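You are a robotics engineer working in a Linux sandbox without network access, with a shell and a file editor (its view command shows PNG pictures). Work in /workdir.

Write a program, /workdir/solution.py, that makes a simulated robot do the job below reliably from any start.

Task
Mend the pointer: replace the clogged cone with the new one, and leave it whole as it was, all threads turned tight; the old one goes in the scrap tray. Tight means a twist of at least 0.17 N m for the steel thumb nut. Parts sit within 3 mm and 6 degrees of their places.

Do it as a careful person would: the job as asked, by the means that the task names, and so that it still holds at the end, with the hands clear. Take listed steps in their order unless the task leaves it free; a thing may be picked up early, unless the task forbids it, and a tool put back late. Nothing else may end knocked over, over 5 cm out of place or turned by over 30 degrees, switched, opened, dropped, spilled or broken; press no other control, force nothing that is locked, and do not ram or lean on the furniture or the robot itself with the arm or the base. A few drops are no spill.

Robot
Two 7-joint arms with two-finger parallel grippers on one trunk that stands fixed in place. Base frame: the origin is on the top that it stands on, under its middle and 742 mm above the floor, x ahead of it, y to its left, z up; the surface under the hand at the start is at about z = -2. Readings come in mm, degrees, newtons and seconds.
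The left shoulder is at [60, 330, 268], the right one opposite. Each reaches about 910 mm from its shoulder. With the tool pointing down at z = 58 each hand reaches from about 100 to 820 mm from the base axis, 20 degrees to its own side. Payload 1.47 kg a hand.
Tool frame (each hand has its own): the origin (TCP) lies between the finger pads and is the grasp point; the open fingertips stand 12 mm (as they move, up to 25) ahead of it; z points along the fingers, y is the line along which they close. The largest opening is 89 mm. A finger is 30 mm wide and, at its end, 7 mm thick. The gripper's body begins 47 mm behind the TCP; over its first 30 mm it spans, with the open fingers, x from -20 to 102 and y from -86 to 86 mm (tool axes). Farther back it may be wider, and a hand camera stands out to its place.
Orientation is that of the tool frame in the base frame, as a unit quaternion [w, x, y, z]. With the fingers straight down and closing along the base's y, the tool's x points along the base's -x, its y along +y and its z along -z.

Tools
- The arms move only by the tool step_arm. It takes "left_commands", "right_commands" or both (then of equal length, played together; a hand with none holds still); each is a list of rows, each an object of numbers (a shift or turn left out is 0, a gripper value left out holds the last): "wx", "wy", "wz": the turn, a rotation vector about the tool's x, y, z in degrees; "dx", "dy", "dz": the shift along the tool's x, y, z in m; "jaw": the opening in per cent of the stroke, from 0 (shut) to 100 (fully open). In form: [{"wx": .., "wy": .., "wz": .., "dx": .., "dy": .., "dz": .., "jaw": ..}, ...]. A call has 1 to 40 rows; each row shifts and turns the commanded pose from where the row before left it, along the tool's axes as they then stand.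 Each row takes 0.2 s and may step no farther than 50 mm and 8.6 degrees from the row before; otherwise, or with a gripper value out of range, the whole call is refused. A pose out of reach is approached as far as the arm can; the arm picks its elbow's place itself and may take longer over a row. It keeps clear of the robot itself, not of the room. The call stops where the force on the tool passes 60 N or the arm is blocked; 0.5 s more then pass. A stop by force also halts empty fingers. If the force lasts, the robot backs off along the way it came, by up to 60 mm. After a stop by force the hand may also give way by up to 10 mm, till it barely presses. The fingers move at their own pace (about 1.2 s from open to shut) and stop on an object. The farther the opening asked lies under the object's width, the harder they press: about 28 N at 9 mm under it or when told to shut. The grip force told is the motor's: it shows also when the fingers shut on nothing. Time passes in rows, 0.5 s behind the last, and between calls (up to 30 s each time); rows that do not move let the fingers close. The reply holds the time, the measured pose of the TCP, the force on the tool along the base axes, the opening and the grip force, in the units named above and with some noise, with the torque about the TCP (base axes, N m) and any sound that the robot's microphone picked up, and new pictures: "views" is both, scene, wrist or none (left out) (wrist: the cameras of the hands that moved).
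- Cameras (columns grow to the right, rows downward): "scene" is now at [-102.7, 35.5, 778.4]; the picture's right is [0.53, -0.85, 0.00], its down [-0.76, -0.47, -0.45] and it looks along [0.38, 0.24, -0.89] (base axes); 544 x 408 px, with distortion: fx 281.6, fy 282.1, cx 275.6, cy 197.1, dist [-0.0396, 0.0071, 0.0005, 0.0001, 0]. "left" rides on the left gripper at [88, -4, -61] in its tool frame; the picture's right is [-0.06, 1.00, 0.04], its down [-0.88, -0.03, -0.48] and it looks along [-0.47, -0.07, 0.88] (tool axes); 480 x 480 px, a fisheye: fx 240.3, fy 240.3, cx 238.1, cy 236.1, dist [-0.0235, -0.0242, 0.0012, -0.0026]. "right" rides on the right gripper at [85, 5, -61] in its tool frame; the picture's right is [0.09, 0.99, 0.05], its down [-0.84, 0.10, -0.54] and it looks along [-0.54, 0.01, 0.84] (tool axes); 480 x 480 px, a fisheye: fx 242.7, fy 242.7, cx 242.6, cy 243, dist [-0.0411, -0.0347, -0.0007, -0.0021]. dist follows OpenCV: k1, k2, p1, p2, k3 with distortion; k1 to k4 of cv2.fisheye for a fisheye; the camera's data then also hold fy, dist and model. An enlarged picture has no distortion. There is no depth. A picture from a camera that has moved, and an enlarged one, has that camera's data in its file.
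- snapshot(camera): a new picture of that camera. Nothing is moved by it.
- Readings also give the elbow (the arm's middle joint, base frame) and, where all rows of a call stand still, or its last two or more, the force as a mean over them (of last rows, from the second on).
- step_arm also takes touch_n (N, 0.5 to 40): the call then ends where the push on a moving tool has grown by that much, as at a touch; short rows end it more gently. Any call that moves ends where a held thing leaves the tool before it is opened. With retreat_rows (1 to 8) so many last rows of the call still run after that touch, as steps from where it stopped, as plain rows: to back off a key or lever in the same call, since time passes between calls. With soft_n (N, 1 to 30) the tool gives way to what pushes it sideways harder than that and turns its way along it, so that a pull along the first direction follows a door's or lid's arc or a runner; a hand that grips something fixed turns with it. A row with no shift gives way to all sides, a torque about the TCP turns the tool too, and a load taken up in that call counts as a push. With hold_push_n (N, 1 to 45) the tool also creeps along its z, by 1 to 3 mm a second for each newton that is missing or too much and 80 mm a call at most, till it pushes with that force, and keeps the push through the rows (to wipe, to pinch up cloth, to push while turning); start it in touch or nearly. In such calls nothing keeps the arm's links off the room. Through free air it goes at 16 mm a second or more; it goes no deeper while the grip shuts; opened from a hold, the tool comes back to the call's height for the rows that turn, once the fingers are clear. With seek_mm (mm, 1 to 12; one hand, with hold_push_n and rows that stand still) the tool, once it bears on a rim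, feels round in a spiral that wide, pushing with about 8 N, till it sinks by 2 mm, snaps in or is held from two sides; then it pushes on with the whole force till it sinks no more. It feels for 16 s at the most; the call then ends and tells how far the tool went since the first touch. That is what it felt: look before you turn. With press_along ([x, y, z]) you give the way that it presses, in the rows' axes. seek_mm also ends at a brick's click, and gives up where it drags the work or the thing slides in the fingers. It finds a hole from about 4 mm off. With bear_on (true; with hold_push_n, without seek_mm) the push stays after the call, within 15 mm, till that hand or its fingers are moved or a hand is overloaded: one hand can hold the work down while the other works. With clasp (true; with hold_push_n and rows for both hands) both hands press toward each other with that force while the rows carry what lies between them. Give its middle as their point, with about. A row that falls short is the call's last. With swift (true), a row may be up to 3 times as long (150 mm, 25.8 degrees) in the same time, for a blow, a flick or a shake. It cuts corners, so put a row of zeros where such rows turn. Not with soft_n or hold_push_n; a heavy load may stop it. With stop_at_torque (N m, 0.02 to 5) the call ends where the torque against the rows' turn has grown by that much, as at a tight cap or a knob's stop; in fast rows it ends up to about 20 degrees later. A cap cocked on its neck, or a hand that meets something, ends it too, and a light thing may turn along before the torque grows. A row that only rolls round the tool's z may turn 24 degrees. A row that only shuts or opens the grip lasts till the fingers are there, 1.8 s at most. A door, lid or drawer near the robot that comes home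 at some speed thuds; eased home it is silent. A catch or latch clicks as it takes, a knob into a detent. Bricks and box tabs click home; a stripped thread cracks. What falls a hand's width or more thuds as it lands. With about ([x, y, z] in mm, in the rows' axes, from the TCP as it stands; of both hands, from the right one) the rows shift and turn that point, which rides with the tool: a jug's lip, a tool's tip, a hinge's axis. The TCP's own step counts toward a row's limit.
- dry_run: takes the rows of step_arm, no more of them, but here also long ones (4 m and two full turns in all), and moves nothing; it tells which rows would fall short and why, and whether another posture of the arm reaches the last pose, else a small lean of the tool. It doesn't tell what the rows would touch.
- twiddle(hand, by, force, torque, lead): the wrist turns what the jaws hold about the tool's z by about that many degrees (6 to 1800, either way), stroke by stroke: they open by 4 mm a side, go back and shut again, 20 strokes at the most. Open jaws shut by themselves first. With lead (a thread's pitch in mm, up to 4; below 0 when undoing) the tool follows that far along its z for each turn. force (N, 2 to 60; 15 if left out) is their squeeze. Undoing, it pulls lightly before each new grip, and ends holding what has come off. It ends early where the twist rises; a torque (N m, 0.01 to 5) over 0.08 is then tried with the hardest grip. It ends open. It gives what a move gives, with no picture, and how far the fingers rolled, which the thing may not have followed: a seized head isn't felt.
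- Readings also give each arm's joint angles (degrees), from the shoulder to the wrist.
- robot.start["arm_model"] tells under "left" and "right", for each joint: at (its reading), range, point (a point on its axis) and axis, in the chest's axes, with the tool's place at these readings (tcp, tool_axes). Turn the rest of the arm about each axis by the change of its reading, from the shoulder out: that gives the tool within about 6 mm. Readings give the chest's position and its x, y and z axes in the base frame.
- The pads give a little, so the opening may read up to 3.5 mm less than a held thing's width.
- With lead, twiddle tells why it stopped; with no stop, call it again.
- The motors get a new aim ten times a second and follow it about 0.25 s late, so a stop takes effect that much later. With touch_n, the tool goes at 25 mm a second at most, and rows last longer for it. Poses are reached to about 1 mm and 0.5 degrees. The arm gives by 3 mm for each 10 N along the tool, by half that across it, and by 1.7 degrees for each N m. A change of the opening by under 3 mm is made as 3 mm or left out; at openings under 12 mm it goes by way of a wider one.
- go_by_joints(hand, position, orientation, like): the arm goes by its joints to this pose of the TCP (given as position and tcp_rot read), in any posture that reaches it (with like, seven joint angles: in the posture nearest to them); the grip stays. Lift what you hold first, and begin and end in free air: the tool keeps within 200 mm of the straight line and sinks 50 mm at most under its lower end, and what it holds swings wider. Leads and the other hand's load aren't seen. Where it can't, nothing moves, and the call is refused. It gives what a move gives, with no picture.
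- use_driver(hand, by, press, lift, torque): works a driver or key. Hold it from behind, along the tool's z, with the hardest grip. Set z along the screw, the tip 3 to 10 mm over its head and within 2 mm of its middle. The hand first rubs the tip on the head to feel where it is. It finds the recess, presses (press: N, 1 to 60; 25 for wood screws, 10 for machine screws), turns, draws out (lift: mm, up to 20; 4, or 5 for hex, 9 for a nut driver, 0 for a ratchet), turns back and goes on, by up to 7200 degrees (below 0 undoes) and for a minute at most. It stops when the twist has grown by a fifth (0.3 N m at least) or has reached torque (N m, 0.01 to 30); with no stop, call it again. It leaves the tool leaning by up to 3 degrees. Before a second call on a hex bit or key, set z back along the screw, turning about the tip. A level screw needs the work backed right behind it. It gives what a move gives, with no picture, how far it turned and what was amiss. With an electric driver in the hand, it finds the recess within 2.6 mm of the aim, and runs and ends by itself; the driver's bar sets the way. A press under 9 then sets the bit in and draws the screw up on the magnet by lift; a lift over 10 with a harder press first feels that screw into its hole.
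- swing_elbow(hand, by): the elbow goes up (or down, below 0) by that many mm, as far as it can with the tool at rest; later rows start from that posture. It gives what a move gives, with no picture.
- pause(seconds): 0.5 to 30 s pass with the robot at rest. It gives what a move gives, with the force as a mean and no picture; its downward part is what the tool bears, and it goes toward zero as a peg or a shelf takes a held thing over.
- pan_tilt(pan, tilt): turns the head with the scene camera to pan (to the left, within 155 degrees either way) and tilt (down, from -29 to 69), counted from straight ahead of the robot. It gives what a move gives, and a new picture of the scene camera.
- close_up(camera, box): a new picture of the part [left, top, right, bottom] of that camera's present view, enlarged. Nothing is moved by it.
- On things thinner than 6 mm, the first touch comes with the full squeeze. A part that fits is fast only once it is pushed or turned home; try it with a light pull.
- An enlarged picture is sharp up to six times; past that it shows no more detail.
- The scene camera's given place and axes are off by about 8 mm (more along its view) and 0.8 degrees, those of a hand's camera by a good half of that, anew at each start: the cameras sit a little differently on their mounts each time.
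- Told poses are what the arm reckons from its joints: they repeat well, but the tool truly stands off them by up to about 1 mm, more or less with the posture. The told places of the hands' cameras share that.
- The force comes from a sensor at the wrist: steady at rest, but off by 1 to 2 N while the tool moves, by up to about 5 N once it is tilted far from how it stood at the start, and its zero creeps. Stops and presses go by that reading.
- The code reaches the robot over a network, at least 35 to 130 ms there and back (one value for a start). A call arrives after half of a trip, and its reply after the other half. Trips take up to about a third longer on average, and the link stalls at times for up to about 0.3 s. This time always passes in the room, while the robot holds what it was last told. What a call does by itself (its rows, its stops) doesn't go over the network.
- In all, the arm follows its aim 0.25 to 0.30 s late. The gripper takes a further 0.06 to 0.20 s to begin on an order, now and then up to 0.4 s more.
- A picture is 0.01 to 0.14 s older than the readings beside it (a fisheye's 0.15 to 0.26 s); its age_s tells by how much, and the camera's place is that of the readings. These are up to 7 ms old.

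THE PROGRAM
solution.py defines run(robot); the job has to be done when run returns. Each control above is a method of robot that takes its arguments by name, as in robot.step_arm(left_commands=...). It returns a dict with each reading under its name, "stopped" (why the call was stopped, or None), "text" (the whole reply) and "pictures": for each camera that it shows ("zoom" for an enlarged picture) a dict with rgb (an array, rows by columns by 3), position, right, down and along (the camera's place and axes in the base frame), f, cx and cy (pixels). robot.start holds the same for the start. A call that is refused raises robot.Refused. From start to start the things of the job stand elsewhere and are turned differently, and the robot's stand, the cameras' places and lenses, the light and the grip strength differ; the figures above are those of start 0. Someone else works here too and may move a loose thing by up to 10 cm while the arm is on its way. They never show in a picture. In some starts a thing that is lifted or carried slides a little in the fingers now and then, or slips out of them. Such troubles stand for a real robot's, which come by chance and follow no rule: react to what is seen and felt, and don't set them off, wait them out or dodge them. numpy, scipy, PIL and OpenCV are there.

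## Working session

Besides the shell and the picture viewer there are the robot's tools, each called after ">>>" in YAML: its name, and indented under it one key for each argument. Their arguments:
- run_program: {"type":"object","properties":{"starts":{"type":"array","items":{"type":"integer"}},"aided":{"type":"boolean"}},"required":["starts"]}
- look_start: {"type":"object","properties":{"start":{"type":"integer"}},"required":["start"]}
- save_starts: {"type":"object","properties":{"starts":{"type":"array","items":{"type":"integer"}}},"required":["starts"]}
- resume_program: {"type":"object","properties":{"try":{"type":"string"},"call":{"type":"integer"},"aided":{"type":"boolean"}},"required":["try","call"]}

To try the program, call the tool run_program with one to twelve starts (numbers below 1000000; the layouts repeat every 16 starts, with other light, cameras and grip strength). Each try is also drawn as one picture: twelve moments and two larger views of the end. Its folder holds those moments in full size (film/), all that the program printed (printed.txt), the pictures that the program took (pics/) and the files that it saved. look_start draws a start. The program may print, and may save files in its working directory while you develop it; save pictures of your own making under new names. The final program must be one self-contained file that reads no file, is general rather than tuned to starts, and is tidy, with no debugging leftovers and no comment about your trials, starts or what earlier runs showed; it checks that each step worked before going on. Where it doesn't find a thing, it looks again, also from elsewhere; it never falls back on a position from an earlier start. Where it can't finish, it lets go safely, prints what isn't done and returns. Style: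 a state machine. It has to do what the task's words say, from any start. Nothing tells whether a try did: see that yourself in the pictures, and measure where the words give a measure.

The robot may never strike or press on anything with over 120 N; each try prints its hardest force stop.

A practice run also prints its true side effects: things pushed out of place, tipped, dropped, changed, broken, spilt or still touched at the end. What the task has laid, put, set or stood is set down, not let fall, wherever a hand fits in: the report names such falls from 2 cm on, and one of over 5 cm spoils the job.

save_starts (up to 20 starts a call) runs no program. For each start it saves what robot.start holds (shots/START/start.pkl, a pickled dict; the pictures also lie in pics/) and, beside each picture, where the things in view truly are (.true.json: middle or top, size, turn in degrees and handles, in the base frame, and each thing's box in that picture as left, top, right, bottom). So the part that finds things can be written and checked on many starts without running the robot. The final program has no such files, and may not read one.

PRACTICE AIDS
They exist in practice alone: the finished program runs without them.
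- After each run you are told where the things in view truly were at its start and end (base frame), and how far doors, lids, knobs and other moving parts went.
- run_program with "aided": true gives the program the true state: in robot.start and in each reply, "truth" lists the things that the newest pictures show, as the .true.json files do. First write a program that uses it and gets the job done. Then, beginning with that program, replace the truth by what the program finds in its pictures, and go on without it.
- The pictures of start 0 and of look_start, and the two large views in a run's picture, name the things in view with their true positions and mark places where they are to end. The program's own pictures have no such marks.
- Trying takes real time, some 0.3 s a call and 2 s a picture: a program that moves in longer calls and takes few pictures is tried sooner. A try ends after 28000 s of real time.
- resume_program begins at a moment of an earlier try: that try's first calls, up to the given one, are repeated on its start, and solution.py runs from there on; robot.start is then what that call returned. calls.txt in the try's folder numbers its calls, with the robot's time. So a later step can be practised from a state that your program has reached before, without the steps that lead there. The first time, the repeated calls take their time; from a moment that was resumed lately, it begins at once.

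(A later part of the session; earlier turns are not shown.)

```bash
cd /workdir && cat src/g_job.py
```

```text
# ---------------------------------------------------------------- the job

State = Enum("State", "SURVEY MEASURE PLAN MAKE_ROOM PULL_HOOD UNDO_NUT LIFT_OFF PARK SCRAP FETCH "
                      "SET_ON TIGHTEN PRESS_HOOD SLIDE_BACK CHECK RECOVER FIND PICK_UP STAND_UP "
                      "GIVE_UP DONE")


class Job:
    """The state machine: each state's method does a step, checks it, and names the next state."""

    WORN, MENDED = [OLD, COLLAR, NUT, HOOD], [NEW, COLLAR, NUT, HOOD]
    TIGHT, TWIST = 0.17, 0.22       # N m: what is asked of the nut, and what is aimed at
    LEANS = -12.0, 66.0     # of the hand, as it takes a fallen part and as it stands it up

    def __init__(self, robot):
        self.bench = Bench(robot)
        self.hand, self.holder, self.eye = self.bench.hand, self.bench.holder, self.bench.eye
        self.stack = list(self.WORN)        # the parts on the base
        self.slack = 0.0        # how far the nut stands above its seat
        self.measured = self.undone = self.scrapped = self.tight = self.pressed = False
        self.gripped = 0.0      # the width on which the fingers last shut
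        self.cramped = False        # the arm's joints have drifted toward their ends
        self.tipped = False     # tipping the part in the hand has been tried
        self.home = self.tube = self.hood_yaw = None
        self.visits, self.troubles = Counter(), Counter()

    def run(self):
        state = State.SURVEY
        while state is not State.DONE:
            self.visits[state] += 1
            if self.troubles[state] > 9 or self.visits[state] > 90:
                state = State.GIVE_UP
            try:
                state = getattr(self, state.name.lower())()
            except FAULTS as trouble:
                print(f"{state.name}: {trouble}")
                self.troubles[state] += 1
                self.cramped |= isinstance(trouble, OutOfReach)
                state = State.RECOVER

    # ------------------------------------------------ shared moves

    @property
    def pointer(self):
        return self.bench.bodies[BASE]

    def width(self, part):
        return 2 * part.radius * self.bench.size

    def grasp_height(self, part):
        """Height of the TCP above a held part's foot."""
        return part.hold * self.bench.size + tip_lead(self.width(part))

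    def seat(self, part):
        return (part.seat + (self.slack if part is NUT else 0)) * self.bench.size

    def goal(self, part):
        return self.bench.bodies[TRAY if part is OLD else BASE].place

    def wished_yaw(self):
        """With the hood in the hand: the yaw that turns its tube to the side where it was."""
        load = self.bench.load
        return self.hand.yaw - azimuth(load.axes[:, 0]) if load.shape is HOOD else None

    def straddle(self, part, thing, foot, wish=None):
        """Brings the open fingers round a part, at the height foot on a thing; returns its body."""
        bench, hand = self.bench, self.hand
        height = foot + self.grasp_height(part)
        body = bench.visit(thing, height, self.width(part) + 18, wish)
        hand.move(body.top + 45 * UP, step=15)
        if not bench.look_at(thing, 5):
            raise Trouble(f"the {thing.name} is no longer under the hand")
        body = bench.bodies[thing]
        hand.move(at_height(body.place, hand.aim[2] - 10))
        if hand.feel_to(body.place + height * UP, 5, force=5):
            bench.blocked += [] if thing is BASE else [(body.place, hand.yaw)]
            raise Trouble(f"the fingers met something on their way round the {part.name}")
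        turn = bench.tube_bearing(body) - self.tube if part is HOOD and self.measured else 0
        return Body(part, body.place + foot * UP, bench.size, turned(turn * UP))

    def shut_on(self, part, width=None, play=1.5):
        """Shuts the fingers on a part, across its axis unless another width is given."""
        hand, self.gripped = self.hand, width or self.width(part)
        hand.set_jaws(self.gripped - 12)
        if not -3.5 < hand.width - self.gripped < play:
            raise Trouble(f"the fingers shut to {hand.width:.1f} mm, which is not the {part.name}")

    def grip_lost(self):
        return self.hand.width < self.gripped - 10

    def clasp(self, body):
        """Shuts the fingers on a body, and notes how it sits in them."""
        hand, part = self.hand, body.shape
        self.shut_on(part)
        across = hand.axes[:, 1]
        body = body.moved_to(body.place + across * (across @ (hand.position - body.place)))
        view = self.eye.close(body.middle, part.radius + 0.4 * part.height + 8)
        body = fit(body, [view], freedoms(1, 1, 0, 0.01))
        self.bench.bodies.pop(part, None)
        self.bench.grip = body.carried(hand.pose, Bench.TOOL)

    def check_grip(self):
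        """Looks how the held part sits now; tells whether that is still fit for fine work."""
        bench, hand = self.bench, self.hand
        body, axes = bench.load, hand.axes
        part = body.shape
        if self.grip_lost():
            raise Trouble(f"the {part.name} has left the fingers")
        view = self.eye.close(body.middle - 3 * UP, part.radius + 0.4 * part.height + 10)
        places = body.place - np.arange(-5, 0.7 * (part.height - part.hold), 0.5)[:, None] * UP
        freedom = np.zeros((4, 7))
        freedom[:3, :3], freedom[3, 4:] = (0.5 * axes[:, 0], 0.4 * axes[:, 1], 2 * UP), 2 * axes[:, 1]
        seen = fit(body.moved_to(places[agreement(body, [view], places, 0.6).argmax()]), [view], freedom)
        drift = np.linalg.norm(view.project(seen.middle) - view.project(body.middle))
        if seen.support > 0.45 and drift > 0.25 * view.pixels_per_mm(body.middle):
            bench.grip = seen.carried(hand.pose, Bench.TOOL)
        return (seen.support > 0.45 and seen.tilt < 3 and hand.width > self.width(part) - 2.5
                and bench.grip.place[2] < self.grasp_height(part) + 5)

    def let_go(self):
        self.bench.grip = None
        self.hand.set_jaws(self.hand.width + 14)

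    def set_down(self, place):
        """Lowers the held part till it rests at a place, and lets go; returns its body."""
        bench, hand, spot = self.bench, self.hand, self.bench.ground(place)
        target = hand.position + spot - bench.load.bottom
        hand.move(at_height(target, hand.aim[2]))
        touched = hand.feel_to(target + 6 * UP, 5) or hand.feel_to(target - 8 * UP, 1.2, 3)
        body = bench.load
        if not touched or body.bottom[2] > spot[2] + 12:
            bench.doubts.append(spot)
            raise Trouble(f"the {body.shape.name} did not come down where it should")
        self.let_go()
        return body.moved_to(body.place + (spot - body.bottom) * UP)

    def stacked(self, parts):
        """The pointer's shape with these parts on it."""
        shape = BASE
        for part in [HOOD] if HOOD in parts else parts:
            shape = shape.under(part, self.slack if part is NUT else 0)
        return shape

    def locate(self, part, last):
        bench = self.bench
        bench.retrace(part, last)
        if part is OLD:
            self.scrapped = bench.in_tray(bench.bodies[OLD].middle)
            if self.scrapped:
                del bench.bodies[OLD]

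    def fallen(self):
        return next((body for body in self.bench.bodies.values() if body.tilt > 20), None)

    def hold_base(self):
        """Has the second hand press the base down; returns the span of yaws that keep clear of it."""
        reach, bearing = self.hand.polar(self.bench.visit(BASE, 95, 70).place)
        self.holder.apply(self.bench)
        rolls = wrap(self.holder.toward - 180 - bearing) + np.array([-45, 45])
        return bearing + np.clip(rolls, *self.hand.rolls(reach))

    def touch_hood(self):
        """Sets the fingertips on the hood, either side of its tube; returns the height of its top."""
        bench, hand = self.bench, self.hand
        top = bench.visit(BASE, 120, 22, self.tube).top
        tube = bench.tube_bearing(self.pointer)
        yaw = hand.yaw + wrap(2 * (tube - hand.yaw)) / 2
        hand.move(top + 55 * UP, downward(yaw), 15)
        if not hand.feel_to(top + 5 * UP, 1.4, 3):
            raise Trouble("the hood's top is not felt where it is seen")
        return hand.position[2] - tip_lead(hand.width)

    def slide_pointer(self, place):
        """Slides the closed pointer by its hood, taken as low as can be so that it does not tip."""
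        bench, hand, start = self.bench, self.hand, self.pointer.place
        reach, bearing = hand.polar(start)
        post = hand.foot + max(reach, bench.ROOMY) * heading(bearing)
        bench.travel(post, bench.best_yaw(post + 70 * UP, Arm.STROKE, BASE, bearing - 140), Arm.STROKE)
        above, beside = (hand.aim, hand.aim_axes), start - 13 * heading(hand.yaw)
        hand.move(beside + 150 * UP, hand.aim_axes @ turned((0, -18, 0)), 20)
        hand.feel_to(beside + 85 * UP, 5) or hand.feel_to(beside + 30 * UP, 2)
        if hand.aim[2] > start[2] + 84:
            raise Trouble("the fingers met something on their way round the hood")
        hand.move(hand.aim + 4 * UP)
        self.shut_on(HOOD)
        hand.move(hand.aim + UP)
        offset = hand.position - start
        for _ in range(2):
            hand.feel_to(hand.aim + at_height(place + offset - hand.position, 0), 3, force=28)
        self.pointer.place = at_height(hand.position - offset, start[2])
        hand.move(at_height(hand.position, hand.aim[2]))
        self.let_go()
        hand.play_freely(hand.rows_to(hand.aim + 95 * UP, step=15) + hand.rows_to(*above))
        if apart(self.pointer.place, place) > 8:
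            raise Trouble("the pointer does not slide")

    def nut_pose(self, yaw):
        return (self.pointer.place + (self.seat(NUT) + self.grasp_height(NUT)) * UP), downward(yaw)

    def regrip_rows(self, yaw):
        hand, width = self.hand, self.width(NUT)
        return ([hand.jaw_row(width + 8)] + hand.rows_to(*self.nut_pose(yaw))
                + [hand.jaw_row(width - 12)])

    def turn_rows(self, yaw):
        """Rows that turn the gripped nut to a yaw and follow its thread."""
        self.slack = np.clip(self.slack + PITCH * wrap(yaw - self.hand.yaw) / 360, 0, THREAD)
        return self.hand.rows_to(*self.nut_pose(yaw))

    # ------------------------------------------------ states

    def survey(self):
        hand = self.hand
        for arm, opening in ((hand, Arm.STROKE), (self.holder.arm, 0)):
            arm.move(at_height(arm.aim, Bench.HIGH + 40), opening=opening)
        self.holder.prepare()
        hand.take_posture(hand.foot + 300 * heading(-5) + (Bench.HIGH + 10) * UP, downward(-95),
                          [5, -35, 0, 130, 0, 82, 90])
        self.bench.search(BASE, BASE.under(HOOD))
        return State.MEASURE

    def measure(self):
        """Finds the camera's mount and the pointer's size from all round, and heights by a touch."""
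        bench, hand, eye = self.bench, self.hand, self.eye
        pointer, views, sightings = self.pointer, [], []
        reach, bearing = hand.polar(pointer.place)
        centre = hand.foot + max(reach, 185) * heading(bearing)
        bench.travel(centre, bearing - 90, Arm.STROKE, z=bench.z + 230)
        for roll, z, ahead in ((-90, 230, 0), (-60, 190, -20), (-60, 145, 0), (-105, 160, 60),
                               (-105, 145, 0), (-150, 145, 0), (-150, 190, 0)):
            hand.sweep(centre + ahead * heading(bearing + roll) + (bench.z + z) * UP, bearing + roll)
            views.append(eye.close(pointer.middle, 85))
            places = pointer.place + disc(30, 2)
            sightings.append(places[agreement(pointer, views[-1:], places, 2.5).argmax()])
        mount = eye.mount.copy()
        pointer = fit(pointer.moved_to(np.median(sightings, axis=0)), views,
                      freedoms(10, 10, 10, 0.03, 0, 0, 0, 4, 4, 0, 0.5, 0.5, 0.5),
                      (9, 7, 4, 2, 1, 0.6, 0.4, 0.4), mount)
        if pointer.support < 0.6:
            raise Trouble("the views of the pointer do not agree")
        eye.mount, bench.bodies[BASE] = mount, pointer
        bench.z, bench.size = pointer.place[2], pointer.size
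        bench.remap()
        if bench.awkwardness(pointer.place) > 10:
            return State.MAKE_ROOM
        self.tube = bench.tube_bearing(pointer, views)
        error = self.touch_hood() - pointer.top[2]
        eye.mount[2] -= error
        bench.z += error
        self.pointer.place[2] = bench.z
        bench.remap()
        for thing in (NEW, TRAY):
            if not bench.recognise(thing, thing):
                bench.search(thing, thing)
        self.measured = True
        return State.PLAN

    def plan(self):
        """Names the next step from what is on the base and in the hand."""
        bench, load = self.bench, self.bench.load
        self.pointer.shape = self.stacked(self.stack)
        if load:
            ready = OLD not in self.stack and bench.suits(self.goal(load.shape))
            if ready and load.shape is OLD:
                return State.SCRAP
            if load.tilt > 30:
                return State.STAND_UP
            return State.SET_ON if ready else State.PARK
        if bench.stray:
            return State.FIND
        if self.fallen():
            return State.PICK_UP
        if self.stack == self.WORN:
            return State.PULL_HOOD
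        if OLD in self.stack:
            return State.LIFT_OFF if self.undone else State.UNDO_NUT
        if NUT in self.stack and not self.tight:
            return State.TIGHTEN
        if self.stack != self.MENDED or not self.scrapped:
            return State.FETCH
        if not self.pressed:
            return State.PRESS_HOOD
        return State.CHECK if self.home is None else State.SLIDE_BACK

    def make_room(self):
        if self.home is None:
            self.home = self.pointer.place.copy()
        self.slide_pointer(self.bench.work_place())
        return State.MEASURE

    def pull_hood(self):
        hand = self.hand
        wish = self.hold_base().mean()
        body = self.straddle(HOOD, BASE, self.seat(HOOD), wish)
        self.hood_yaw, tare = hand.yaw, hand.force
        self.clasp(body)
        start = hand.position
        hand.press(-40, tare, until=lambda: hand.position[2] > start[2] + 4)
        hand.move(start + 14 * UP, step=3)
        if not self.check_grip():
            raise Trouble("the hood has slid in the fingers")
        self.holder.withdraw()
        self.stack.remove(HOOD)
        return State.PLAN

    def undo_nut(self):
        hand, (first, last) = self.hand, self.hold_base()
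        self.straddle(NUT, BASE, self.seat(NUT), (first + last) / 2)
        for _ in range(int(1200 / (last - first))):
            rows = []
            for _ in range(3):
                rows += self.regrip_rows(first) + self.turn_rows(last)
            hand.play_freely(rows)
            if self.slack > 0.8 * THREAD and not hand.feel_to(hand.aim + 3.5 * UP, 1, force=5):
                self.slack, self.undone = THREAD, True
                self.holder.withdraw()
                hand.play_freely(hand.rows_to(*self.nut_pose(hand.yaw), 1))
                self.let_go()
                return State.PLAN
        raise Trouble("the nut does not come off")

    def lift_off(self):
        hand, part = self.hand, self.stack[-1]
        self.bench.suit_posture(self.pointer.place, self.goal(part))
        self.clasp(self.straddle(part, BASE, self.seat(part)))
        top = hand.aim[2] + (SPINDLE - 1) * self.bench.size - self.seat(part)
        for _ in range(4):
            if not hand.feel_to(at_height(hand.aim, top), 4, 9):
                break
            hand.resync()
        else:
            self.undone = part is not NUT
            raise Trouble(f"the {part.name} sticks on the spindle")
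        if not self.check_grip():
            raise Trouble(f"the {part.name} has slid in the fingers")
        self.stack.remove(part)
        return State.PLAN

    def park(self):
        bench, part = self.bench, self.bench.grip.shape
        spot = bench.parking_spot(part, self.goal(part))
        bench.travel(spot, bench.best_yaw(spot + self.grasp_height(part) * UP, self.width(part) + 18,
                                          wish=self.wished_yaw()))
        self.check_grip()
        bench.bodies[part] = Body(part, self.set_down(spot).bottom, bench.size)
        bench.rise()
        if not bench.look_at(part, 10):
            bench.stray = bench.bodies.pop(part)
        return State.PLAN

    def scrap(self):
        bench = self.bench
        tray = bench.visit(TRAY, 32, self.width(OLD) + 14, ahead=20)
        self.check_grip()
        bench.stray = self.set_down(tray.place)
        return State.FIND

    def fetch(self):
        part = self.MENDED[len(self.stack)] if self.scrapped else OLD
        self.bench.suit_posture(self.bench.bodies[part].place, self.goal(part))
        wish = None
        if part is HOOD:
            hood = self.bench.visit(HOOD, self.grasp_height(HOOD), self.width(HOOD) + 18)
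            wish = self.hood_yaw + self.bench.tube_bearing(hood) - self.tube
        self.clasp(self.straddle(part, part, 0, wish))
        return State.PLAN

    def set_on(self):
        bench, hand, part = self.bench, self.hand, self.bench.grip.shape
        wish = self.wished_yaw()
        bench.visit(BASE, self.seat(part) + self.grasp_height(part), self.width(part) + 14, wish, 30)
        if not self.check_grip() or (wish is not None and abs(wrap(wish - hand.yaw)) > 2.5):
            return State.PARK
        if not bench.look_at(BASE, 5):
            raise Trouble("the pointer is no longer under the hand")
        guide = NUT if part is HOOD else TIP
        guide = Body(guide, self.pointer.point(guide.seat * UP), bench.size)
        guide = fit(guide, [self.eye.close(guide.middle, 20, bench.load)], freedoms(0.5, 0.5),
                    (1, 0.5, 0.3))
        start = guide.top + 3 * UP - hand.aim_axes @ bench.grip.place
        drop = guide.top[2] + 3 - bench.z - self.seat(part)
        bench.rise(start[2] + 3)
        hand.move(at_height(start, hand.aim[2]), step=15)
        for shift in [0, *1.5 * heading(np.arange(0, 360, 60)), *3 * heading(np.arange(0, 360, 36))]:
            hand.home_in(start + shift)
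            if not (hand.feel_to(at_height(hand.aim, start[2] - 8), 1.2, 11)
                    or hand.feel_to(hand.aim - drop * UP, 2, 7)):
                raise Trouble(f"the {part.name} does not come to rest on the pointer")
            firm = self.check_grip()
            if bench.load.place[2] < bench.z + self.seat(part) + 3:
                self.let_go()
                self.stack.append(part)
                return State.PLAN
            hand.move(at_height(hand.aim, start[2]), step=5)
            if not firm:
                raise Trouble(f"the {part.name} has tilted or slid in the fingers")
        raise Trouble(f"the {part.name} does not go on")

    def tighten(self):
        hand, (last, first) = self.hand, self.hold_base()
        self.straddle(NUT, BASE, self.seat(NUT), (first + last) / 2)
        for _ in range(int(3600 / (first - last))):
            hand.play_freely(self.regrip_rows(first))
            if hand.play(self.turn_rows(last), stop_at_torque=0.09):
                break
        else:
            raise Trouble("the nut does not come to its seat")
        self.slack, twists = 0.0, []
        hand.play_freely(self.regrip_rows(first))
        for yaw in np.arange(first, last, -3.0):
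            hand.play_freely(self.turn_rows(yaw - 3))
            twists.append(hand.read("torque")[2])
            if len(twists) > 4 and min(twists[-4:]) > self.TWIST:
                break
        self.let_go()
        twist = np.convolve(twists, np.ones(4) / 4).max()       # single readings scatter widely
        if twist < self.TIGHT + 0.02:
            raise Trouble(f"the nut takes only {twist:.2f} N m")
        print(f"The nut is tightened with {twist:.2f} N m.")
        self.tight = True
        self.bench.rise()
        self.holder.withdraw()
        return State.PLAN

    def press_hood(self):
        hand = self.hand
        self.touch_hood()
        turn = wrap(self.bench.tube_bearing(self.pointer) - self.tube)
        if abs(turn) > 7 and self.visits[State.PRESS_HOOD] < 3:
            return State.PULL_HOOD
        tare, start = hand.force, hand.position
        firm = hand.press(48, tare, until=lambda: hand.heard("snap"))
        hand.play(hand.rows_to(start + 3 * UP, step=4))
        hand.move(start + 3 * UP, opening=22)
        hand.feel_to(start - 8 * UP, 1.2, 3)
        gap = hand.position[2] - tip_lead(hand.width) - self.pointer.top[2]
        if gap > (2.0 if firm else 0.5):
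            raise Trouble(f"the hood stands {gap:.1f} mm above its seat")
        self.pressed = True
        return State.PLAN

    def slide_back(self):
        self.slide_pointer(self.home)
        self.home = None
        return State.PLAN

    def check(self):
        """Takes a last look at the pointer and into the tray, and clears the hand."""
        bench = self.bench
        bench.hover(self.pointer.place, -100)
        if not bench.look_at(BASE, 15):
            bench.search(BASE, self.pointer.shape)
        self.locate(OLD, bench.visit(TRAY, 150, 70).place)
        if not self.scrapped:
            return State.PLAN
        print("The pointer is mended, and the clogged cone is in the scrap tray.")
        return State.DONE

    def recover(self):
        """Gets both hands free again, and notes a part that has left the fingers."""
        bench, hand, load = self.bench, self.hand, self.bench.load
        hand.play([{}, {}])
        if load and self.grip_lost():
            bench.grip, bench.stray = None, load
        elif load and load.shape in self.stack:
            hand.feel_to(hand.aim - 70 * UP, 2.5, force=6)
            bench.grip, bench.stray = None, load
        if not bench.grip:
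            hand.set_jaws(hand.width + (22 if load else 6))
        bench.rise()
        hand.move(hand.aim, downward(hand.yaw))
        self.holder.withdraw()
        if self.cramped:
            self.cramped = False
            bench.change_posture(hand.posture)
        return State.PLAN if self.measured else State.SURVEY

    def find(self):
        """Looks where a part has come to rest: on its seat, in the tray or on the table."""
        bench, part, last = self.bench, self.bench.stray.shape, self.bench.stray.bottom
        under = [other for other in self.stack if other is not part]
        self.stack = under
        if apart(last, self.pointer.place) < 40:
            bench.travel(self.pointer.place, self.hand.yaw, Arm.STROKE)
            scores = []
            for parts in (under, under + [part]):
                self.pointer.shape = self.stacked(parts)
                scores.append(agreement(self.pointer, [self.eye.close(self.pointer.middle, 70)],
                                        self.pointer.place + disc(6, 0.7), 0.7).max())
            if scores[1] > scores[0]:
                self.stack = under + [part]
        self.pointer.shape = self.stacked(self.stack)
        if part not in self.stack:
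            self.locate(part, last)
        bench.stray = None
        return State.PLAN

    def pick_up(self):
        """Takes a fallen part: with its top toward the camera, or else in any way that has room."""
        bench, hand, body = self.bench, self.hand, self.fallen()
        part, opening = body.shape, self.width(body.shape) + 14
        if hand.polar(body.middle)[0] > 260 and hand.posture is not Posture.PLAIN:
            bench.change_posture(Posture.PLAIN)
        bench.suit_posture(body.middle)
        yaws, gaps = bench.yaws(body.middle + 17 * UP, opening, part)
        turns = wrap(yaws + 180 - azimuth(body.axes[:, 2])) * (body.tilt < 170)
        quarters = np.round(turns / 90).astype(int)
        costs = (((turns - 90 * quarters) / 4) ** 2
                 + np.choose(abs(quarters), (0, np.inf if part is HOOD else 12, 5)))
        best = np.argmax(np.minimum(gaps, 10) + np.minimum(gaps, 0) - costs)
        yaw, quarter = yaws[best], quarters[best] % (2 if part is COLLAR else 4)
        body = body.lying(body.bottom, body.tilt, yaw + 180 - 90 * quarter)
        width = part.height * bench.size if quarter % 2 else self.width(part)
        axes = downward(yaw) @ turned((0, self.LEANS[0], 0))
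        pads = np.clip(part.waist - 15, -9, 0) * (quarter == 0), 0, tip_lead(width) - 8
        p = (body.middle if quarter % 2 else body.point(part.waist * UP)) - axes @ pads
        p[2] = max(p[2], body.bottom[2] + 1.5 - (hand_points(width) @ axes[2]).min())
        bench.blocked.append((p, yaw))      # unless this try works
        bench.travel(p, yaw, opening)
        hand.move(p + 70 * UP, axes, 15)
        there = bench.look_at(part, 3)
        bench.stray = bench.bodies.pop(part)
        if not there:
            raise Trouble(f"the {part.name} is no longer under the hand")
        for p in p + np.outer((0, -8, 8), heading(yaw)):
            hand.move(p + 60 * UP)
            if not hand.feel_to(p, 4) or hand.aim[2] < p[2] + 3:
                break
            bench.rise(p[2] + 60)
        else:
            raise Trouble(f"the fingers met something on their way round the {part.name}")
        self.shut_on(part, width, 0.4 * width)
        bench.blocked.pop()
        bench.stray, self.tipped = None, False
        bench.grip = body.carried(hand.pose, Bench.TOOL)
        hand.move(p + 25 * UP, step=8)
        hand.move(p + 35 * UP, downward(yaw))
        return State.PLAN

    def stand_up(self):
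        """Tips the held part toward upright, or else lays it where it can be taken better."""
        bench, hand, part = self.bench, self.hand, self.bench.grip.shape
        flat, over = (turned((0, lean, 0)) for lean in self.LEANS)
        tipped = bench.grip.carried(Bench.TOOL, (hand.aim, downward(0) @ over))
        helps = tipped.tilt < bench.load.tilt - 10 and hand.posture is Posture.PLAIN
        found, self.tipped = helps and not self.tipped and bench.leaning_spot(over), True
        if found:
            spot, yaw = found
        else:
            spot = bench.parking_spot(part, hand.foot + 330 * heading(hand.polar(hand.aim)[1]), 265)
            yaw = bench.best_yaw(spot + 30 * UP, self.width(part) + 14)
        bench.travel(spot, yaw)
        bench.rise(spot[2] + 90)
        hand.move(hand.aim, downward(yaw) @ (over if found else flat))
        bench.stray = self.set_down(spot)
        return State.RECOVER

    def give_up(self):
        """Sets down what is held, clears both hands, and tells what is left undone."""
        bench, hand = self.bench, self.hand
        steps = [self.recover, lambda: bench.grip and self.park(),
                 lambda: bench.grip and hand.feel_to(at_height(hand.aim, bench.z), 3),
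                 self.let_go, bench.rise, self.holder.withdraw]
        for step in steps:
            try:
                step()
            except FAULTS as trouble:
                print(f"GIVE_UP: {trouble}")
        done = {"the clogged cone into the scrap tray": self.scrapped,
                **{f"the {part.name} on": part in self.stack and OLD not in self.stack
                   for part in self.MENDED},
                "the nut tight": self.tight, "the hood pressed home": self.pressed,
                "the pointer back in its place": self.home is None, "the last look": False}
        print("Not done: " + "; ".join(step for step in done if not done[step]) + ".")
        return State.DONE


def run(robot):
    Job(robot).run()
```

```bash
cd /workdir && cat src/f_bench.py
```

```text
class Eye:
    """The camera on the working hand."""

    def __init__(self, arm):
        self.arm, self.mount = arm, np.zeros(6)
        self.first = View(arm.robot.start["pictures"][arm.side], arm.pose)

    def view(self, picture, load):
        place, axes = self.arm.pose
        view = View(picture, (place, axes))
        view.correct(self.mount)
        half, tip = self.arm.width / 2, tip_lead(self.arm.width) + 2
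        for side in (1, -1):
            finger = [(x, side * (half + y), z) for x in (-17, 17)
                      for y, z in ((-1.5, tip), (12, tip), (-1.5, -45), (55, -30))]
            view.hide(place + finger @ axes.T)
        if load is not None:
            view.hide(load.changed(np.array([0, 0, 0, 0.08])).surface)
        return view

    def wide(self, load=None):
        """A whole picture; load is a held body that is in the way."""
        side = self.arm.side
        return self.view(self.arm.call("snapshot", camera=side)["pictures"][side], load)

    def close(self, point, reach, load=None):
        """An enlarged picture of what lies within reach of a point."""
        (place, axes), (first_place, first_axes) = self.arm.pose, self.first.tool
        point = first_place + first_axes @ axes.T @ (point - place)
        self.first.correct(self.mount)
        frame = np.array(self.first.clear.shape[::-1])
        half = np.clip(reach * self.first.pixels_per_mm(point), frame.min() / 12, frame.min() / 3)
        middle = np.clip(self.first.project(point), half, frame - half)
        box = [int(edge) for edge in np.r_[middle - half, middle + half]]
        return self.view(self.arm.call("close_up", camera=self.arm.side, box=box)["pictures"]["zoom"],
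                         load)


# ---------------------------------------------------------------- getting about and looking

class Bench:
    """Where things are, and how the working hand gets to them and finds them."""

    TOOL = np.zeros(3), np.eye(3)
    SURVEYS = (12, -22, -56), (-70, -40, -5, 30), (50, 12, -22, -56, -80)
    LOW, HIGH = 40.0, 335.0         # over the small things, and over everything on the table
    ROOMY = 192.0                   # nearer than this to the arm's foot, the hand cannot turn
    TALL_LEAN = heading(0) / 3      # a standing leaflet leans away from the robot

    def __init__(self, robot):
        readings = dict(robot.start)
        self.hand = Arm(robot, "left", readings)
        self.holder = Holder(Arm(robot, "right", readings))
        self.eye = Eye(self.hand)
        self.table, self.view, self.ever_bare = None, None, False
        self.z, self.size = 0.0, 1.0
        self.bodies = {}        # what stands on the table
        self.blocked = []       # places and yaws at which the hand has met something
        self.doubts = []        # places that were not what the map made them seem
        self.stray = None       # a part that has to be looked for, as it was last known
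        self.grip = None        # the held body, in the tool's frame

    @property
    def load(self):
        return self.grip and self.grip.carried(self.TOOL, self.hand.pose)

    def overhang(self):
        """How far the fingers or their load reach below the TCP."""
        return max(25, self.grip.surface[:, 2].max()) if self.grip else 25

    def clearance(self, points, but=None):
        """The least gap between the points (last axes) and the things, the walls and the arm's post."""
        table, height = self.table, points[..., 2] - self.z
        gaps = [table.at(table.to_wall, points) + 10,
                np.maximum(table.at(table.to_tall, points - height[..., None] * self.TALL_LEAN),
                           height - 300),
                apart(points, self.hand.foot) - 75]
        for thing, body in self.bodies.items():
            if thing is TRAY:
                beside = self.past_tray(points)
                beside = np.maximum(beside, np.minimum(-beside - 6, 6))
            else:
                girth = body.shape.girth(np.clip(height - 10, 6, body.shape.height - 6))
                beside = apart(points, body.place) - np.maximum(girth, 12)
            if thing is not but:
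                gaps.append(np.maximum(beside, points[..., 2] - body.top[2] - body.shape.crest))
        return np.min(gaps, axis=(0, -1))

    def yaws(self, p, opening, but=None):
        """The yaws that the hand can take at p, and the room that each leaves it."""
        reach, bearing = self.hand.polar(p)
        yaws = bearing + np.arange(*self.hand.rolls(reach))
        points = p + np.array([hand_points(opening) @ downward(yaw).T for yaw in yaws])
        gaps = self.clearance(points, but)
        if p[2] < self.z + 45 and not self.in_tray(p):
            gaps = np.minimum(gaps, self.table.at(self.table.room, points[:, :8]).min(1) + 14)
        for place, yaw in self.blocked:
            if apart(place, p) < 30:
                gaps -= np.maximum(25 - abs(wrap(yaws - yaw)) / 2, 0)
        return yaws, gaps

    def best_yaw(self, p, opening, but=None, wish=None):
        """The yaw nearest to the wish that leaves the hand room at p."""
        yaws, gaps = self.yaws(p, opening, but)
        wish = self.hand.polar(p)[1] - 100 if wish is None else wish
        return yaws[np.argmax(np.minimum(gaps, 18) - 0.1 * abs(wrap(yaws - wish)))]

    def past_tray(self, points):
        """How far points lie outside the tray's rim."""
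        tray = self.bodies[TRAY]
        return (np.abs((points - tray.place) @ tray.axes) - TRAY.surface[0])[..., :2].max(-1)

    def in_tray(self, points):
        return self.past_tray(points) < 0

    def ground(self, p):
        """The spot under a point, on the table or on the tray's floor."""
        return at_height(p, self.z + (3.5 if self.in_tray(p) else 0))

    def doubt(self, places):
        return sum(apart(places, place) < 45 for place in self.doubts)

    def awkwardness(self, places):
        """How far places lie outside the region in which both hands can work on the pointer."""
        return (np.maximum(self.ROOMY - self.hand.polar(places)[0], 0)
                + np.maximum(self.holder.arm.polar(places)[0] - Holder.SPAN, 0))

    def work_place(self):
        """The nearest free place in that region."""
        here = self.bodies[BASE].place
        places = here + disc(150, 2)
        rims = places[:, None] + BASE.ring(8)
        taken = (self.table.at(self.table.room, rims) < 0) & (apart(rims, here) > BASE.radius + 15)
        return places[np.argmin(apart(places, here) + 10 * self.awkwardness(places) + 30 * taken.sum(1))]

    def free_spots(self, part, goal, nearest=185):
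        """Bare places, the best first, to set a part down on its way to a goal."""
        hand, table = self.hand, self.table
        spots = table.cells[::3, ::3][table.room[::3, ::3] > part.radius + 20]
        spots = spots[(self.past_tray(spots) > part.radius + 20) & (self.doubt(spots) == 0)]
        reach, bearing = hand.polar(spots)
        eases = {posture: np.minimum(posture.margin(reach, bearing) - 12,
                                     self.elbow_room(posture, spots) / 3) for posture in Posture}
        onward = np.max([np.minimum(eases[posture], posture.margin(*hand.polar(goal)))
                         for posture in Posture], axis=0)
        wrists = spots + 130 * heading(bearing - 25) + 220 * UP
        margins = [eases[hand.posture], onward, reach - nearest, 450 - reach,
                   self.clearance(wrists[:, None]) - 15, apart(spots, 0) - 190]
        if part is HOOD:
            margins.append((apart(spots, self.holder.lair(self.bodies[BASE])) - 160) / 2)
        for thing, body in self.bodies.items():
            wanted = 120 if {HOOD, BASE, TRAY} & {part, thing} else 68
            margins.append((apart(spots, body.place) - wanted) / 2)
        want = -np.minimum(margins, 0).sum(0)
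        cost = (apart(spots, goal) + 40 * want - 2 * np.minimum(table.at(table.to_tall, spots), 130)
                - 8 * np.minimum(table.at(table.room, spots), part.radius + 40))
        return spots[want < 45][np.argsort(cost[want < 45])]

    def parking_spot(self, part, goal, nearest=185):
        for spot in self.free_spots(part, goal, nearest):
            if self.yaws(spot + (part.hold + 23) * UP, 2 * part.radius + 18)[1][-125:].max() > 14:
                return spot
        raise Trouble(f"no free place is seen for the {part.name}")

    def leaning_spot(self, lean):
        """A spot and a yaw for setting the load down with the hand leaning far over, or None."""
        hand, table, part = self.hand, self.table, self.grip.shape
        ring = heading(np.arange(0, 360, 30))
        upright = hand_points(hand.width + 14)
        wrist = [115 * ring[ring[:, 0] > -0.6] - 250 * UP,
                 *(55 * ring - back * UP for back in range(85, 330, 30))]
        outside = np.vstack([np.vstack([upright, *wrist]) @ lean.T, upright - 60 * UP])
        spots = self.free_spots(part, hand.aim)[:400:3]
        for side, spot, roll in product((-1, 1), spots, (90, 60, 120)):
            yaw = hand.polar(spot)[1] + side * roll
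            points = spot + 22 * UP + outside @ downward(yaw).T
            low = points[points[:, 2] < self.z + 45]
            if (hand.roll(spot, yaw) > hand.rolls(300)[0] and self.clearance(points) > 12
                    and table.at(table.room, low).min() > 8
                    and hand.reaches(hand.path(spot + 100 * UP, yaw, 60)[::-2][::-1]
                                     + [(spot + z * UP, downward(yaw) @ lean) for z in (100, 10)])):
                return spot, yaw
        return None

    def rise(self, z=None):
        """Lifts the hand straight up, by default till it clears the pointer."""
        z = self.z + 130 + self.overhang() if z is None else z
        if self.hand.aim[2] < z - 1:
            self.hand.move(at_height(self.hand.aim, z), step=20)

    def suits(self, place):
        return self.hand.posture.margin(*self.hand.polar(place)) > -5

    def elbow_room(self, posture, places):
        """The gap between the elbow and a wall that may rise from the table's left edge."""
        edge = self.table.cells[self.table.to_wall > 0, 1].max()
        return edge - self.hand.foot[1] - posture.sprawl(*self.hand.polar(places))

    def suit_posture(self, *places):
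        """Changes the arm's posture if a place needs it, or to the best one for several places."""
        hand, places = self.hand, np.array(places)
        margins = {posture: posture.margin(*hand.polar(places)).min() for posture in Posture}
        able = [posture for posture in Posture if margins[posture] > 0]
        if self.grip or not able or (len(places) == 1 and hand.posture in able):
            return
        best = max(able, key=lambda posture: (min(0, *self.elbow_room(posture, places)),
                                              posture is Posture.PLAIN and margins[posture] > 10,
                                              posture is hand.posture, margins[posture]))
        if best is not hand.posture:
            self.change_posture(best)

    def change_posture(self, posture):
        """High over the table, puts the arm's present posture in order, then goes into another."""
        hand = self.hand

        def station(kind):
            return hand.foot + (300 if kind is Posture.PLAIN else 230) * heading(-45) + 330 * UP

        present = hand.posture
        self.rise()
        hand.sweep(station(present), -135)
        for kind in [present] if posture is present else [present, posture]:
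            hand.take_posture(station(kind), downward(-135), kind.value)

    def carry(self, p, yaw):
        """Takes the load over a place, nowhere higher than it has to be."""
        hand = self.hand
        sag = (0, 0, self.grip.shape.height - self.grip.shape.hold - 8)      # as far as it might slide
        outside = np.vstack([hand_points(hand.width), self.grip.surface, self.grip.surface + sag])
        heights = self.z + self.overhang() + np.arange(self.LOW, 170, 5)
        poses, least = [(hand.aim, hand.aim_axes)] * 3 + hand.path(p, yaw, 20), []
        for point, axes in poses:
            points = at_height(point, 0) + outside @ axes.T + heights[:, None, None] * UP
            least.append(heights[np.minimum(self.clearance(points), 12).argmax()])
        rows = []
        for (point, axes), z in zip(poses, ndimage.maximum_filter1d(least, 3)):
            rows += hand.rows_to(at_height(point, z), axes, 25)
        hand.glide(rows)

    def travel(self, p, yaw, opening=None, ahead=0.0, z=None):
        """Takes the hand over a place, or some way ahead of it."""
        hand = self.hand
        self.suit_posture(p)
        p = p + ahead * heading(yaw)
        if self.grip:
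            self.carry(p, yaw)
            return
        self.rise()
        z = self.z + 155 if z is None else z
        if hand.aim[2] > z + 60:
            reach, bearing = hand.polar(p)
            hand.sweep(hand.foot + max(reach, 225) * heading(bearing) + (z + 40) * UP, yaw, opening)
        hand.sweep(at_height(p, z), yaw, opening)

    def survey(self, bearings):
        """Maps the table from high above, at some bearings from the arm's foot."""
        hand, views = self.hand, []
        self.holder.withdraw()
        self.rise()
        for bearing in bearings:
            p, yaw = hand.foot + 300 * heading(bearing) + self.HIGH * UP, bearing - 90
            if bearing < 15 or self.clearance(p + hand_points(89) @ downward(yaw).T) > 60:
                hand.sweep(p, yaw)
                views.append(self.eye.wide(self.load))
        self.table = Table(views, self.z)
        self.ever_bare = self.ever_bare | (self.table.room > 0)

    def remap(self):
        """Draws the map anew once the camera's mount and the table's height are better known."""
        for view in self.table.views:
            view.correct(self.eye.mount)
        self.table = Table(self.table.views, self.z)

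    def recognise(self, thing, shape):
        """Picks a thing out on the map; tells whether it is there."""
        table = self.table
        reach = apart(table.cells, self.hand.foot)
        places = table.cells[(table.room < 0.65 * shape.radius) & (table.room > -shape.radius - 30)
                             & (table.to_wall > 10) & (reach > 100) & (reach < 620)
                             & (apart(table.cells, 0) > 100)]
        for other, body in self.bodies.items():
            if other is not thing:
                places = places[apart(places, body.place) > 0.6 * (shape.radius + body.shape.radius)]
        trials = [Body(shape, places[0], self.size, turned(yaw * UP))
                  for yaw in (range(0, 180, 10) if thing is TRAY else [0])]
        scores = np.array([table.likeness(trial, places) for trial in trials])
        if thing is NEW:
            scores *= table.blueness(places[:, None] + shape.ring(-7) + 25 * UP) < -0.4
        if scores.max() < (0.3 if thing is NEW else 0.5):
            return False
        trial, place = np.unravel_index((scores * 0.8 ** self.doubt(places)).argmax(), scores.shape)
        self.bodies[thing] = trials[trial].moved_to(places[place])
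        return True

    def search(self, thing, shape):
        """Looks for a thing all over the table, if need be from more and more places."""
        for bearings in self.SURVEYS:
            self.survey(bearings)
            if self.recognise(thing, shape):
                return
        raise Trouble(f"the {thing.name} is not found")

    def hide_known(self, views):
        """Marks what lies behind the known things as unseen."""
        for thing, body in self.bodies.items():
            local = body.shape.surface
            surface = body.point(local + 2 * heading(azimuth(local)))
            upper = (local[:, 2] > FLANGE) | (apart(local, 0) < 30) | (thing is not BASE)
            for view in views if thing is not TRAY else ():
                view.hide(surface[upper])
                view.hide(surface[local[:, 2] <= FLANGE])

    def identify(self, part, spot, views):
        """The part as it best fits the views near a spot, in any way that it can lie; or None."""
        guesses, shifts = [], disc(28, 1.5)
        for tilt in part.rests:
            for toward in range(0, 360, 15 if tilt % 180 else 360):
                body = Body(part, spot, self.size).lying(spot, tilt, toward)
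                scores = agreement(body, views, body.place + shifts, 1.3, 1.3)
                guesses.append((scores.max() + (tilt == 0),
                                body.moved_to(body.place + shifts[scores.argmax()])))
        bodies = [fit(body, views, freedoms(2, 2, 0, 0, 0, 0, 8 * (1 < body.tilt < 179)))
                  for _, body in sorted(guesses, key=lambda guess: guess[0])[-7:]]
        scores = [agreement(body, views, body.place[None], 0.6, 1.3)[0] + body.support
                  for body in bodies]
        body = bodies[np.argmax(scores)]
        red = np.median([view.pick(view.blue, view.project((body.surface + body.middle) / 2))
                         for view in views]) < views[0].level - 0.6
        there = max(scores) + 0.3 * presence(body, views, body.place[None])[0] > 1.15
        return body if there and (part is HOOD or red == (part is NEW)) else None

    def hover(self, spot, roll):
        """Takes the empty hand to where it has a good view of a spot."""
        reach, bearing = self.hand.polar(spot)
        post = self.hand.foot + max(np.clip(230, reach - 40, reach + 40), 185) * heading(bearing)
        self.suit_posture(post)
        self.travel(post, self.best_yaw(post + 150 * UP, 70, wish=bearing + roll), 70)

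    def examine(self, part, spot):
        """Looks how a part lies near a spot, from more sides if it fell; tells whether it is there."""
        spot, views = self.ground(spot), []
        self.bodies.pop(part, None)
        for rolls in ((-70, -150), (-110, -30)):
            for roll in rolls:
                self.hover(spot, roll)
                views.append(self.eye.close(spot + 12 * UP, part.height / 2 + 40))
                views[-1].level = self.table.views[0].level
            self.hide_known(views)
            body = self.identify(part, spot, views)
            if not body or (body.tilt < 20 and apart(body.place, spot) < 22):
                break
            spot = self.ground(body.middle)
        if body:
            self.bodies[part] = body
        return body is not None

    def suspects(self, part, last):
        """Places on the map where a lost part may be, and how likely each one is."""
        table, body = self.table, Body(part, last, self.size)
        self.hide_known(table.views)
        reach = apart(table.cells, self.hand.foot)
        places = table.cells[((table.depth(self.ever_bare) > -8) | self.in_tray(table.cells))
                             & (reach > 90) & (reach < 620)]
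        scores = (agreement(body, table.views, places, 3.0, 1.0)
                  * np.clip(presence(body, table.views, places), 0.25, 0.6))
        return places, scores / (1 + (apart(places, last) / 250) ** 2)

    def retrace(self, part, last):
        """Finds a part that has fallen or was moved from its last place."""
        if self.examine(part, last):
            return
        for bearings in self.SURVEYS:
            self.survey(sorted([*bearings, np.clip(self.hand.polar(last)[1] - 10, -80, 45)]))
            places, scores = self.suspects(part, last)
            for _ in range(3):
                spot = places[scores.argmax()]
                scores[apart(places, spot) < 22] = 0
                if self.examine(part, spot):
                    return
        raise Trouble(f"the {part.name} is not found")

    def look_at(self, thing, spread):
        """Measures a thing near its expected place; tells whether it is there."""
        body = self.bodies[thing]
        extent = np.hypot(body.shape.radius, 0.4 * body.shape.height) + spread
        self.view = view = self.eye.close(body.middle, 1.1 * extent, self.load)
        slack = 3.0 if thing is TRAY else 1.0
        places = body.place + disc(spread, slack)
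        scores = agreement(body, [view], places, slack)
        body = body.moved_to(places[scores.argmax()])
        if thing is TRAY:
            body = fit(body, [view], freedoms(4, 4, 0, 0.03, 0, 0, 5), (8, 5, 3, 3))
        else:
            body = fit(body, [view], freedoms(2, 2))
        if scores.max() < (0.3 if body.tilt > 20 else 0.45 if thing in (BASE, TRAY) else 0.6):
            return False
        self.bodies[thing] = body
        return True

    def visit(self, thing, height, opening, wish=None, ahead=0.0):
        """Hovers over a thing, wherever it has got to, turned for work at a height above it."""
        for _ in range(3):
            body = self.bodies[thing]
            self.suit_posture(body.place)
            self.travel(body.place, self.best_yaw(body.place + height * UP, opening, thing, wish),
                        opening, ahead)
            if self.look_at(thing, 15):
                return self.bodies[thing]
            if thing not in (BASE, TRAY):
                self.stray = self.bodies.pop(thing)
                break
            self.doubts.append(body.place)
            self.search(thing, body.shape)
        raise Trouble(f"the {thing.name} is not seen at its place")

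    def tube_bearing(self, body, views=None):
        """The side of the hood's top on which its tube stands, by default in the last close picture."""
        bearings = np.arange(0, 360, 0.5)
        places = body.top + TUBE_OFFSET * self.size * heading(bearings)
        scores = agreement(Body(TUBE, body.top, self.size), views or [self.view], places, 1.0)
        return bearings[ndimage.gaussian_filter1d(scores, 3, mode="wrap").argmax()]


class Holder:
    """The second hand, whose shut fingertips press on the flange of the pointer's base."""

    DIP, PUSH = 45.0, 30.0
    SPAN = 801.0        # how far from the arm's foot the pointer may stand, with some reserve

    def __init__(self, arm):
        self.arm, self.toward, self.stage, self.bearing = arm, None, None, False
        self.failed = []        # the sides from which it got no hold

    @property
    def way(self):
        """The way to push: the leaning arm yields unevenly, which makes the force upright."""
        return -UP * np.cos(np.radians(19)) - heading(self.toward) * np.sin(np.radians(19))

    def station(self, bearing, reach=340, z=Bench.HIGH):
        return self.arm.foot + reach * heading(bearing) + z * UP, leaning(bearing, self.DIP)

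    def go(self, pose, joints):
        """Goes to a pose by the joints, or else in a straight line."""
        try:
            self.arm.take_posture(*pose, joints)
        except Trouble:
            self.arm.move(*pose)

    def rest(self, bearing=10):
        """Waits out of the way, with the wrist turned up and away from the mast."""
        self.go(self.station(bearing), [bearing - 20, -35, 10, 135, -150, -38, 60])

    def prepare(self):
        self.arm.take_posture(self.arm.foot + 300 * heading(40) + (Bench.HIGH + 20) * UP,
                              downward(-20), [40, -35, 0, 130, 0, 82, -120])
        self.rest(40)
        self.arm.move(*self.station(10))
        self.rest()

    def pose(self, pointer, toward, gap, lift):
        """The tool's pose with its fingertips a gap off the pointer's side, and lifted off its flange."""
        axes = leaning(toward, self.DIP)
        wall = max(pointer.shape.girth(FLANGE + 3), 24.7) * pointer.size
        tips = pointer.point(FLANGE * UP) - (wall + gap) * heading(toward) + (lift + 3.7) * UP
        return tips - tip_lead(0) * axes[:, 2], axes

    def lair(self, pointer):
        """The middle of the room that the hand takes up beside the pointer."""
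        toward = self.arm.polar(pointer.place)[1]
        return pointer.place - 110 * heading(toward) + 30 * heading(toward + 90)

    def approach(self, pointer, toward):
        return [self.pose(pointer, toward, gap, lift) for gap, lift in ((30, 120), (20, 35), (0, -5))]

    def choose_side(self, bench):
        """A direction that suits both arms and keeps the hand off the things around."""
        pointer, table = bench.bodies[BASE], bench.table
        (reach, natural), bearing = self.arm.polar(pointer.place), bench.hand.polar(pointer.place)[1]
        natural -= np.interp(reach, (480, 560), (20, 0))    # close by, straight out is a singular way

        def cost(toward):
            p, axes = self.pose(pointer, toward, 6, 0)
            points = p + hand_points(20)[8:] @ axes.T
            low_points = points[points[:, 2] < bench.z + 45]
            gap = min(bench.clearance(np.vstack([points, (points + points.mean(0)) / 2]), BASE),
                      table.at(table.room, low_points[apart(low_points, pointer.place) > 85]).min())
            roll = toward - 180 - bearing
            return (abs(toward - natural) + 2 * abs(roll - np.clip(roll, -130, -65))
                    + 2 * np.clip(8 - gap, 0, 16) + 30 * sum(abs(toward - np.array(self.failed)) < 8)
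                    + 10 * max(110 - apart(points, bench.hand.foot).min(), 0))

        for toward in sorted(natural + np.arange(-25, 36, 5), key=cost):
            if self.arm.reaches(self.approach(pointer, toward)):
                return toward
        raise Trouble("the holding hand has no way to the base")

    def apply(self, bench):
        arm, pointer = self.arm, bench.bodies[BASE]
        reach, bearing = arm.polar(pointer.place)
        bearing = min(bearing, 66)      # any farther round lies the other arm's shoulder
        self.stage, self.toward = self.station(bearing, min(reach - 130, 610), 210), bearing
        self.go(self.stage, [bearing, 30, 0, 110, -130, -20, 40])
        self.toward = self.choose_side(bench)
        self.failed.append(self.toward)

        def at(gap, lift):
            return self.pose(pointer, self.toward, gap, lift)[0]

        for pose in self.approach(pointer, self.toward)[:2]:
            arm.move(*pose, opening=0)
        arm.resync()
        tare = arm.force
        if arm.feel_to(at(10, 4), 5, force=6):
            raise Trouble("the holding hand met something above the base")
        # Brushing the hood and drawing back leaves the fingertips on the narrow flat of the flange.
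        arm.play_freely(arm.rows_to(at(1.5, 4), step=2) + [{}, {}] + arm.rows_to(at(3.3, 4)))
        if not arm.feel_to(at(3.3, -13), 1, force=7):
            raise Trouble("the holding hand does not feel the base")
        self.bearing = True
        arm.play([{}] * 15, hold_push_n=self.PUSH, press_along=(self.way @ arm.axes).tolist(),
                 bear_on=True)
        if (arm.force - tare)[2] < 0.7 * self.PUSH:
            raise Trouble("the holding hand has no firm purchase on the base")
        self.failed.pop()

    def withdraw(self):
        if self.stage is None:
            return
        arm, back = self.arm, -heading(self.toward)
        if self.bearing:
            self.bearing = False
            arm.move(arm.aim - 35 * self.way, step=5)
        arm.resync()
        with suppress(OutOfReach):
            arm.play_freely(arm.rows_to(at_height(arm.aim + 30 * back, max(arm.aim[2], 150)), step=20)
                            + arm.rows_to(*self.stage))
        self.rest()
        self.stage = None
```

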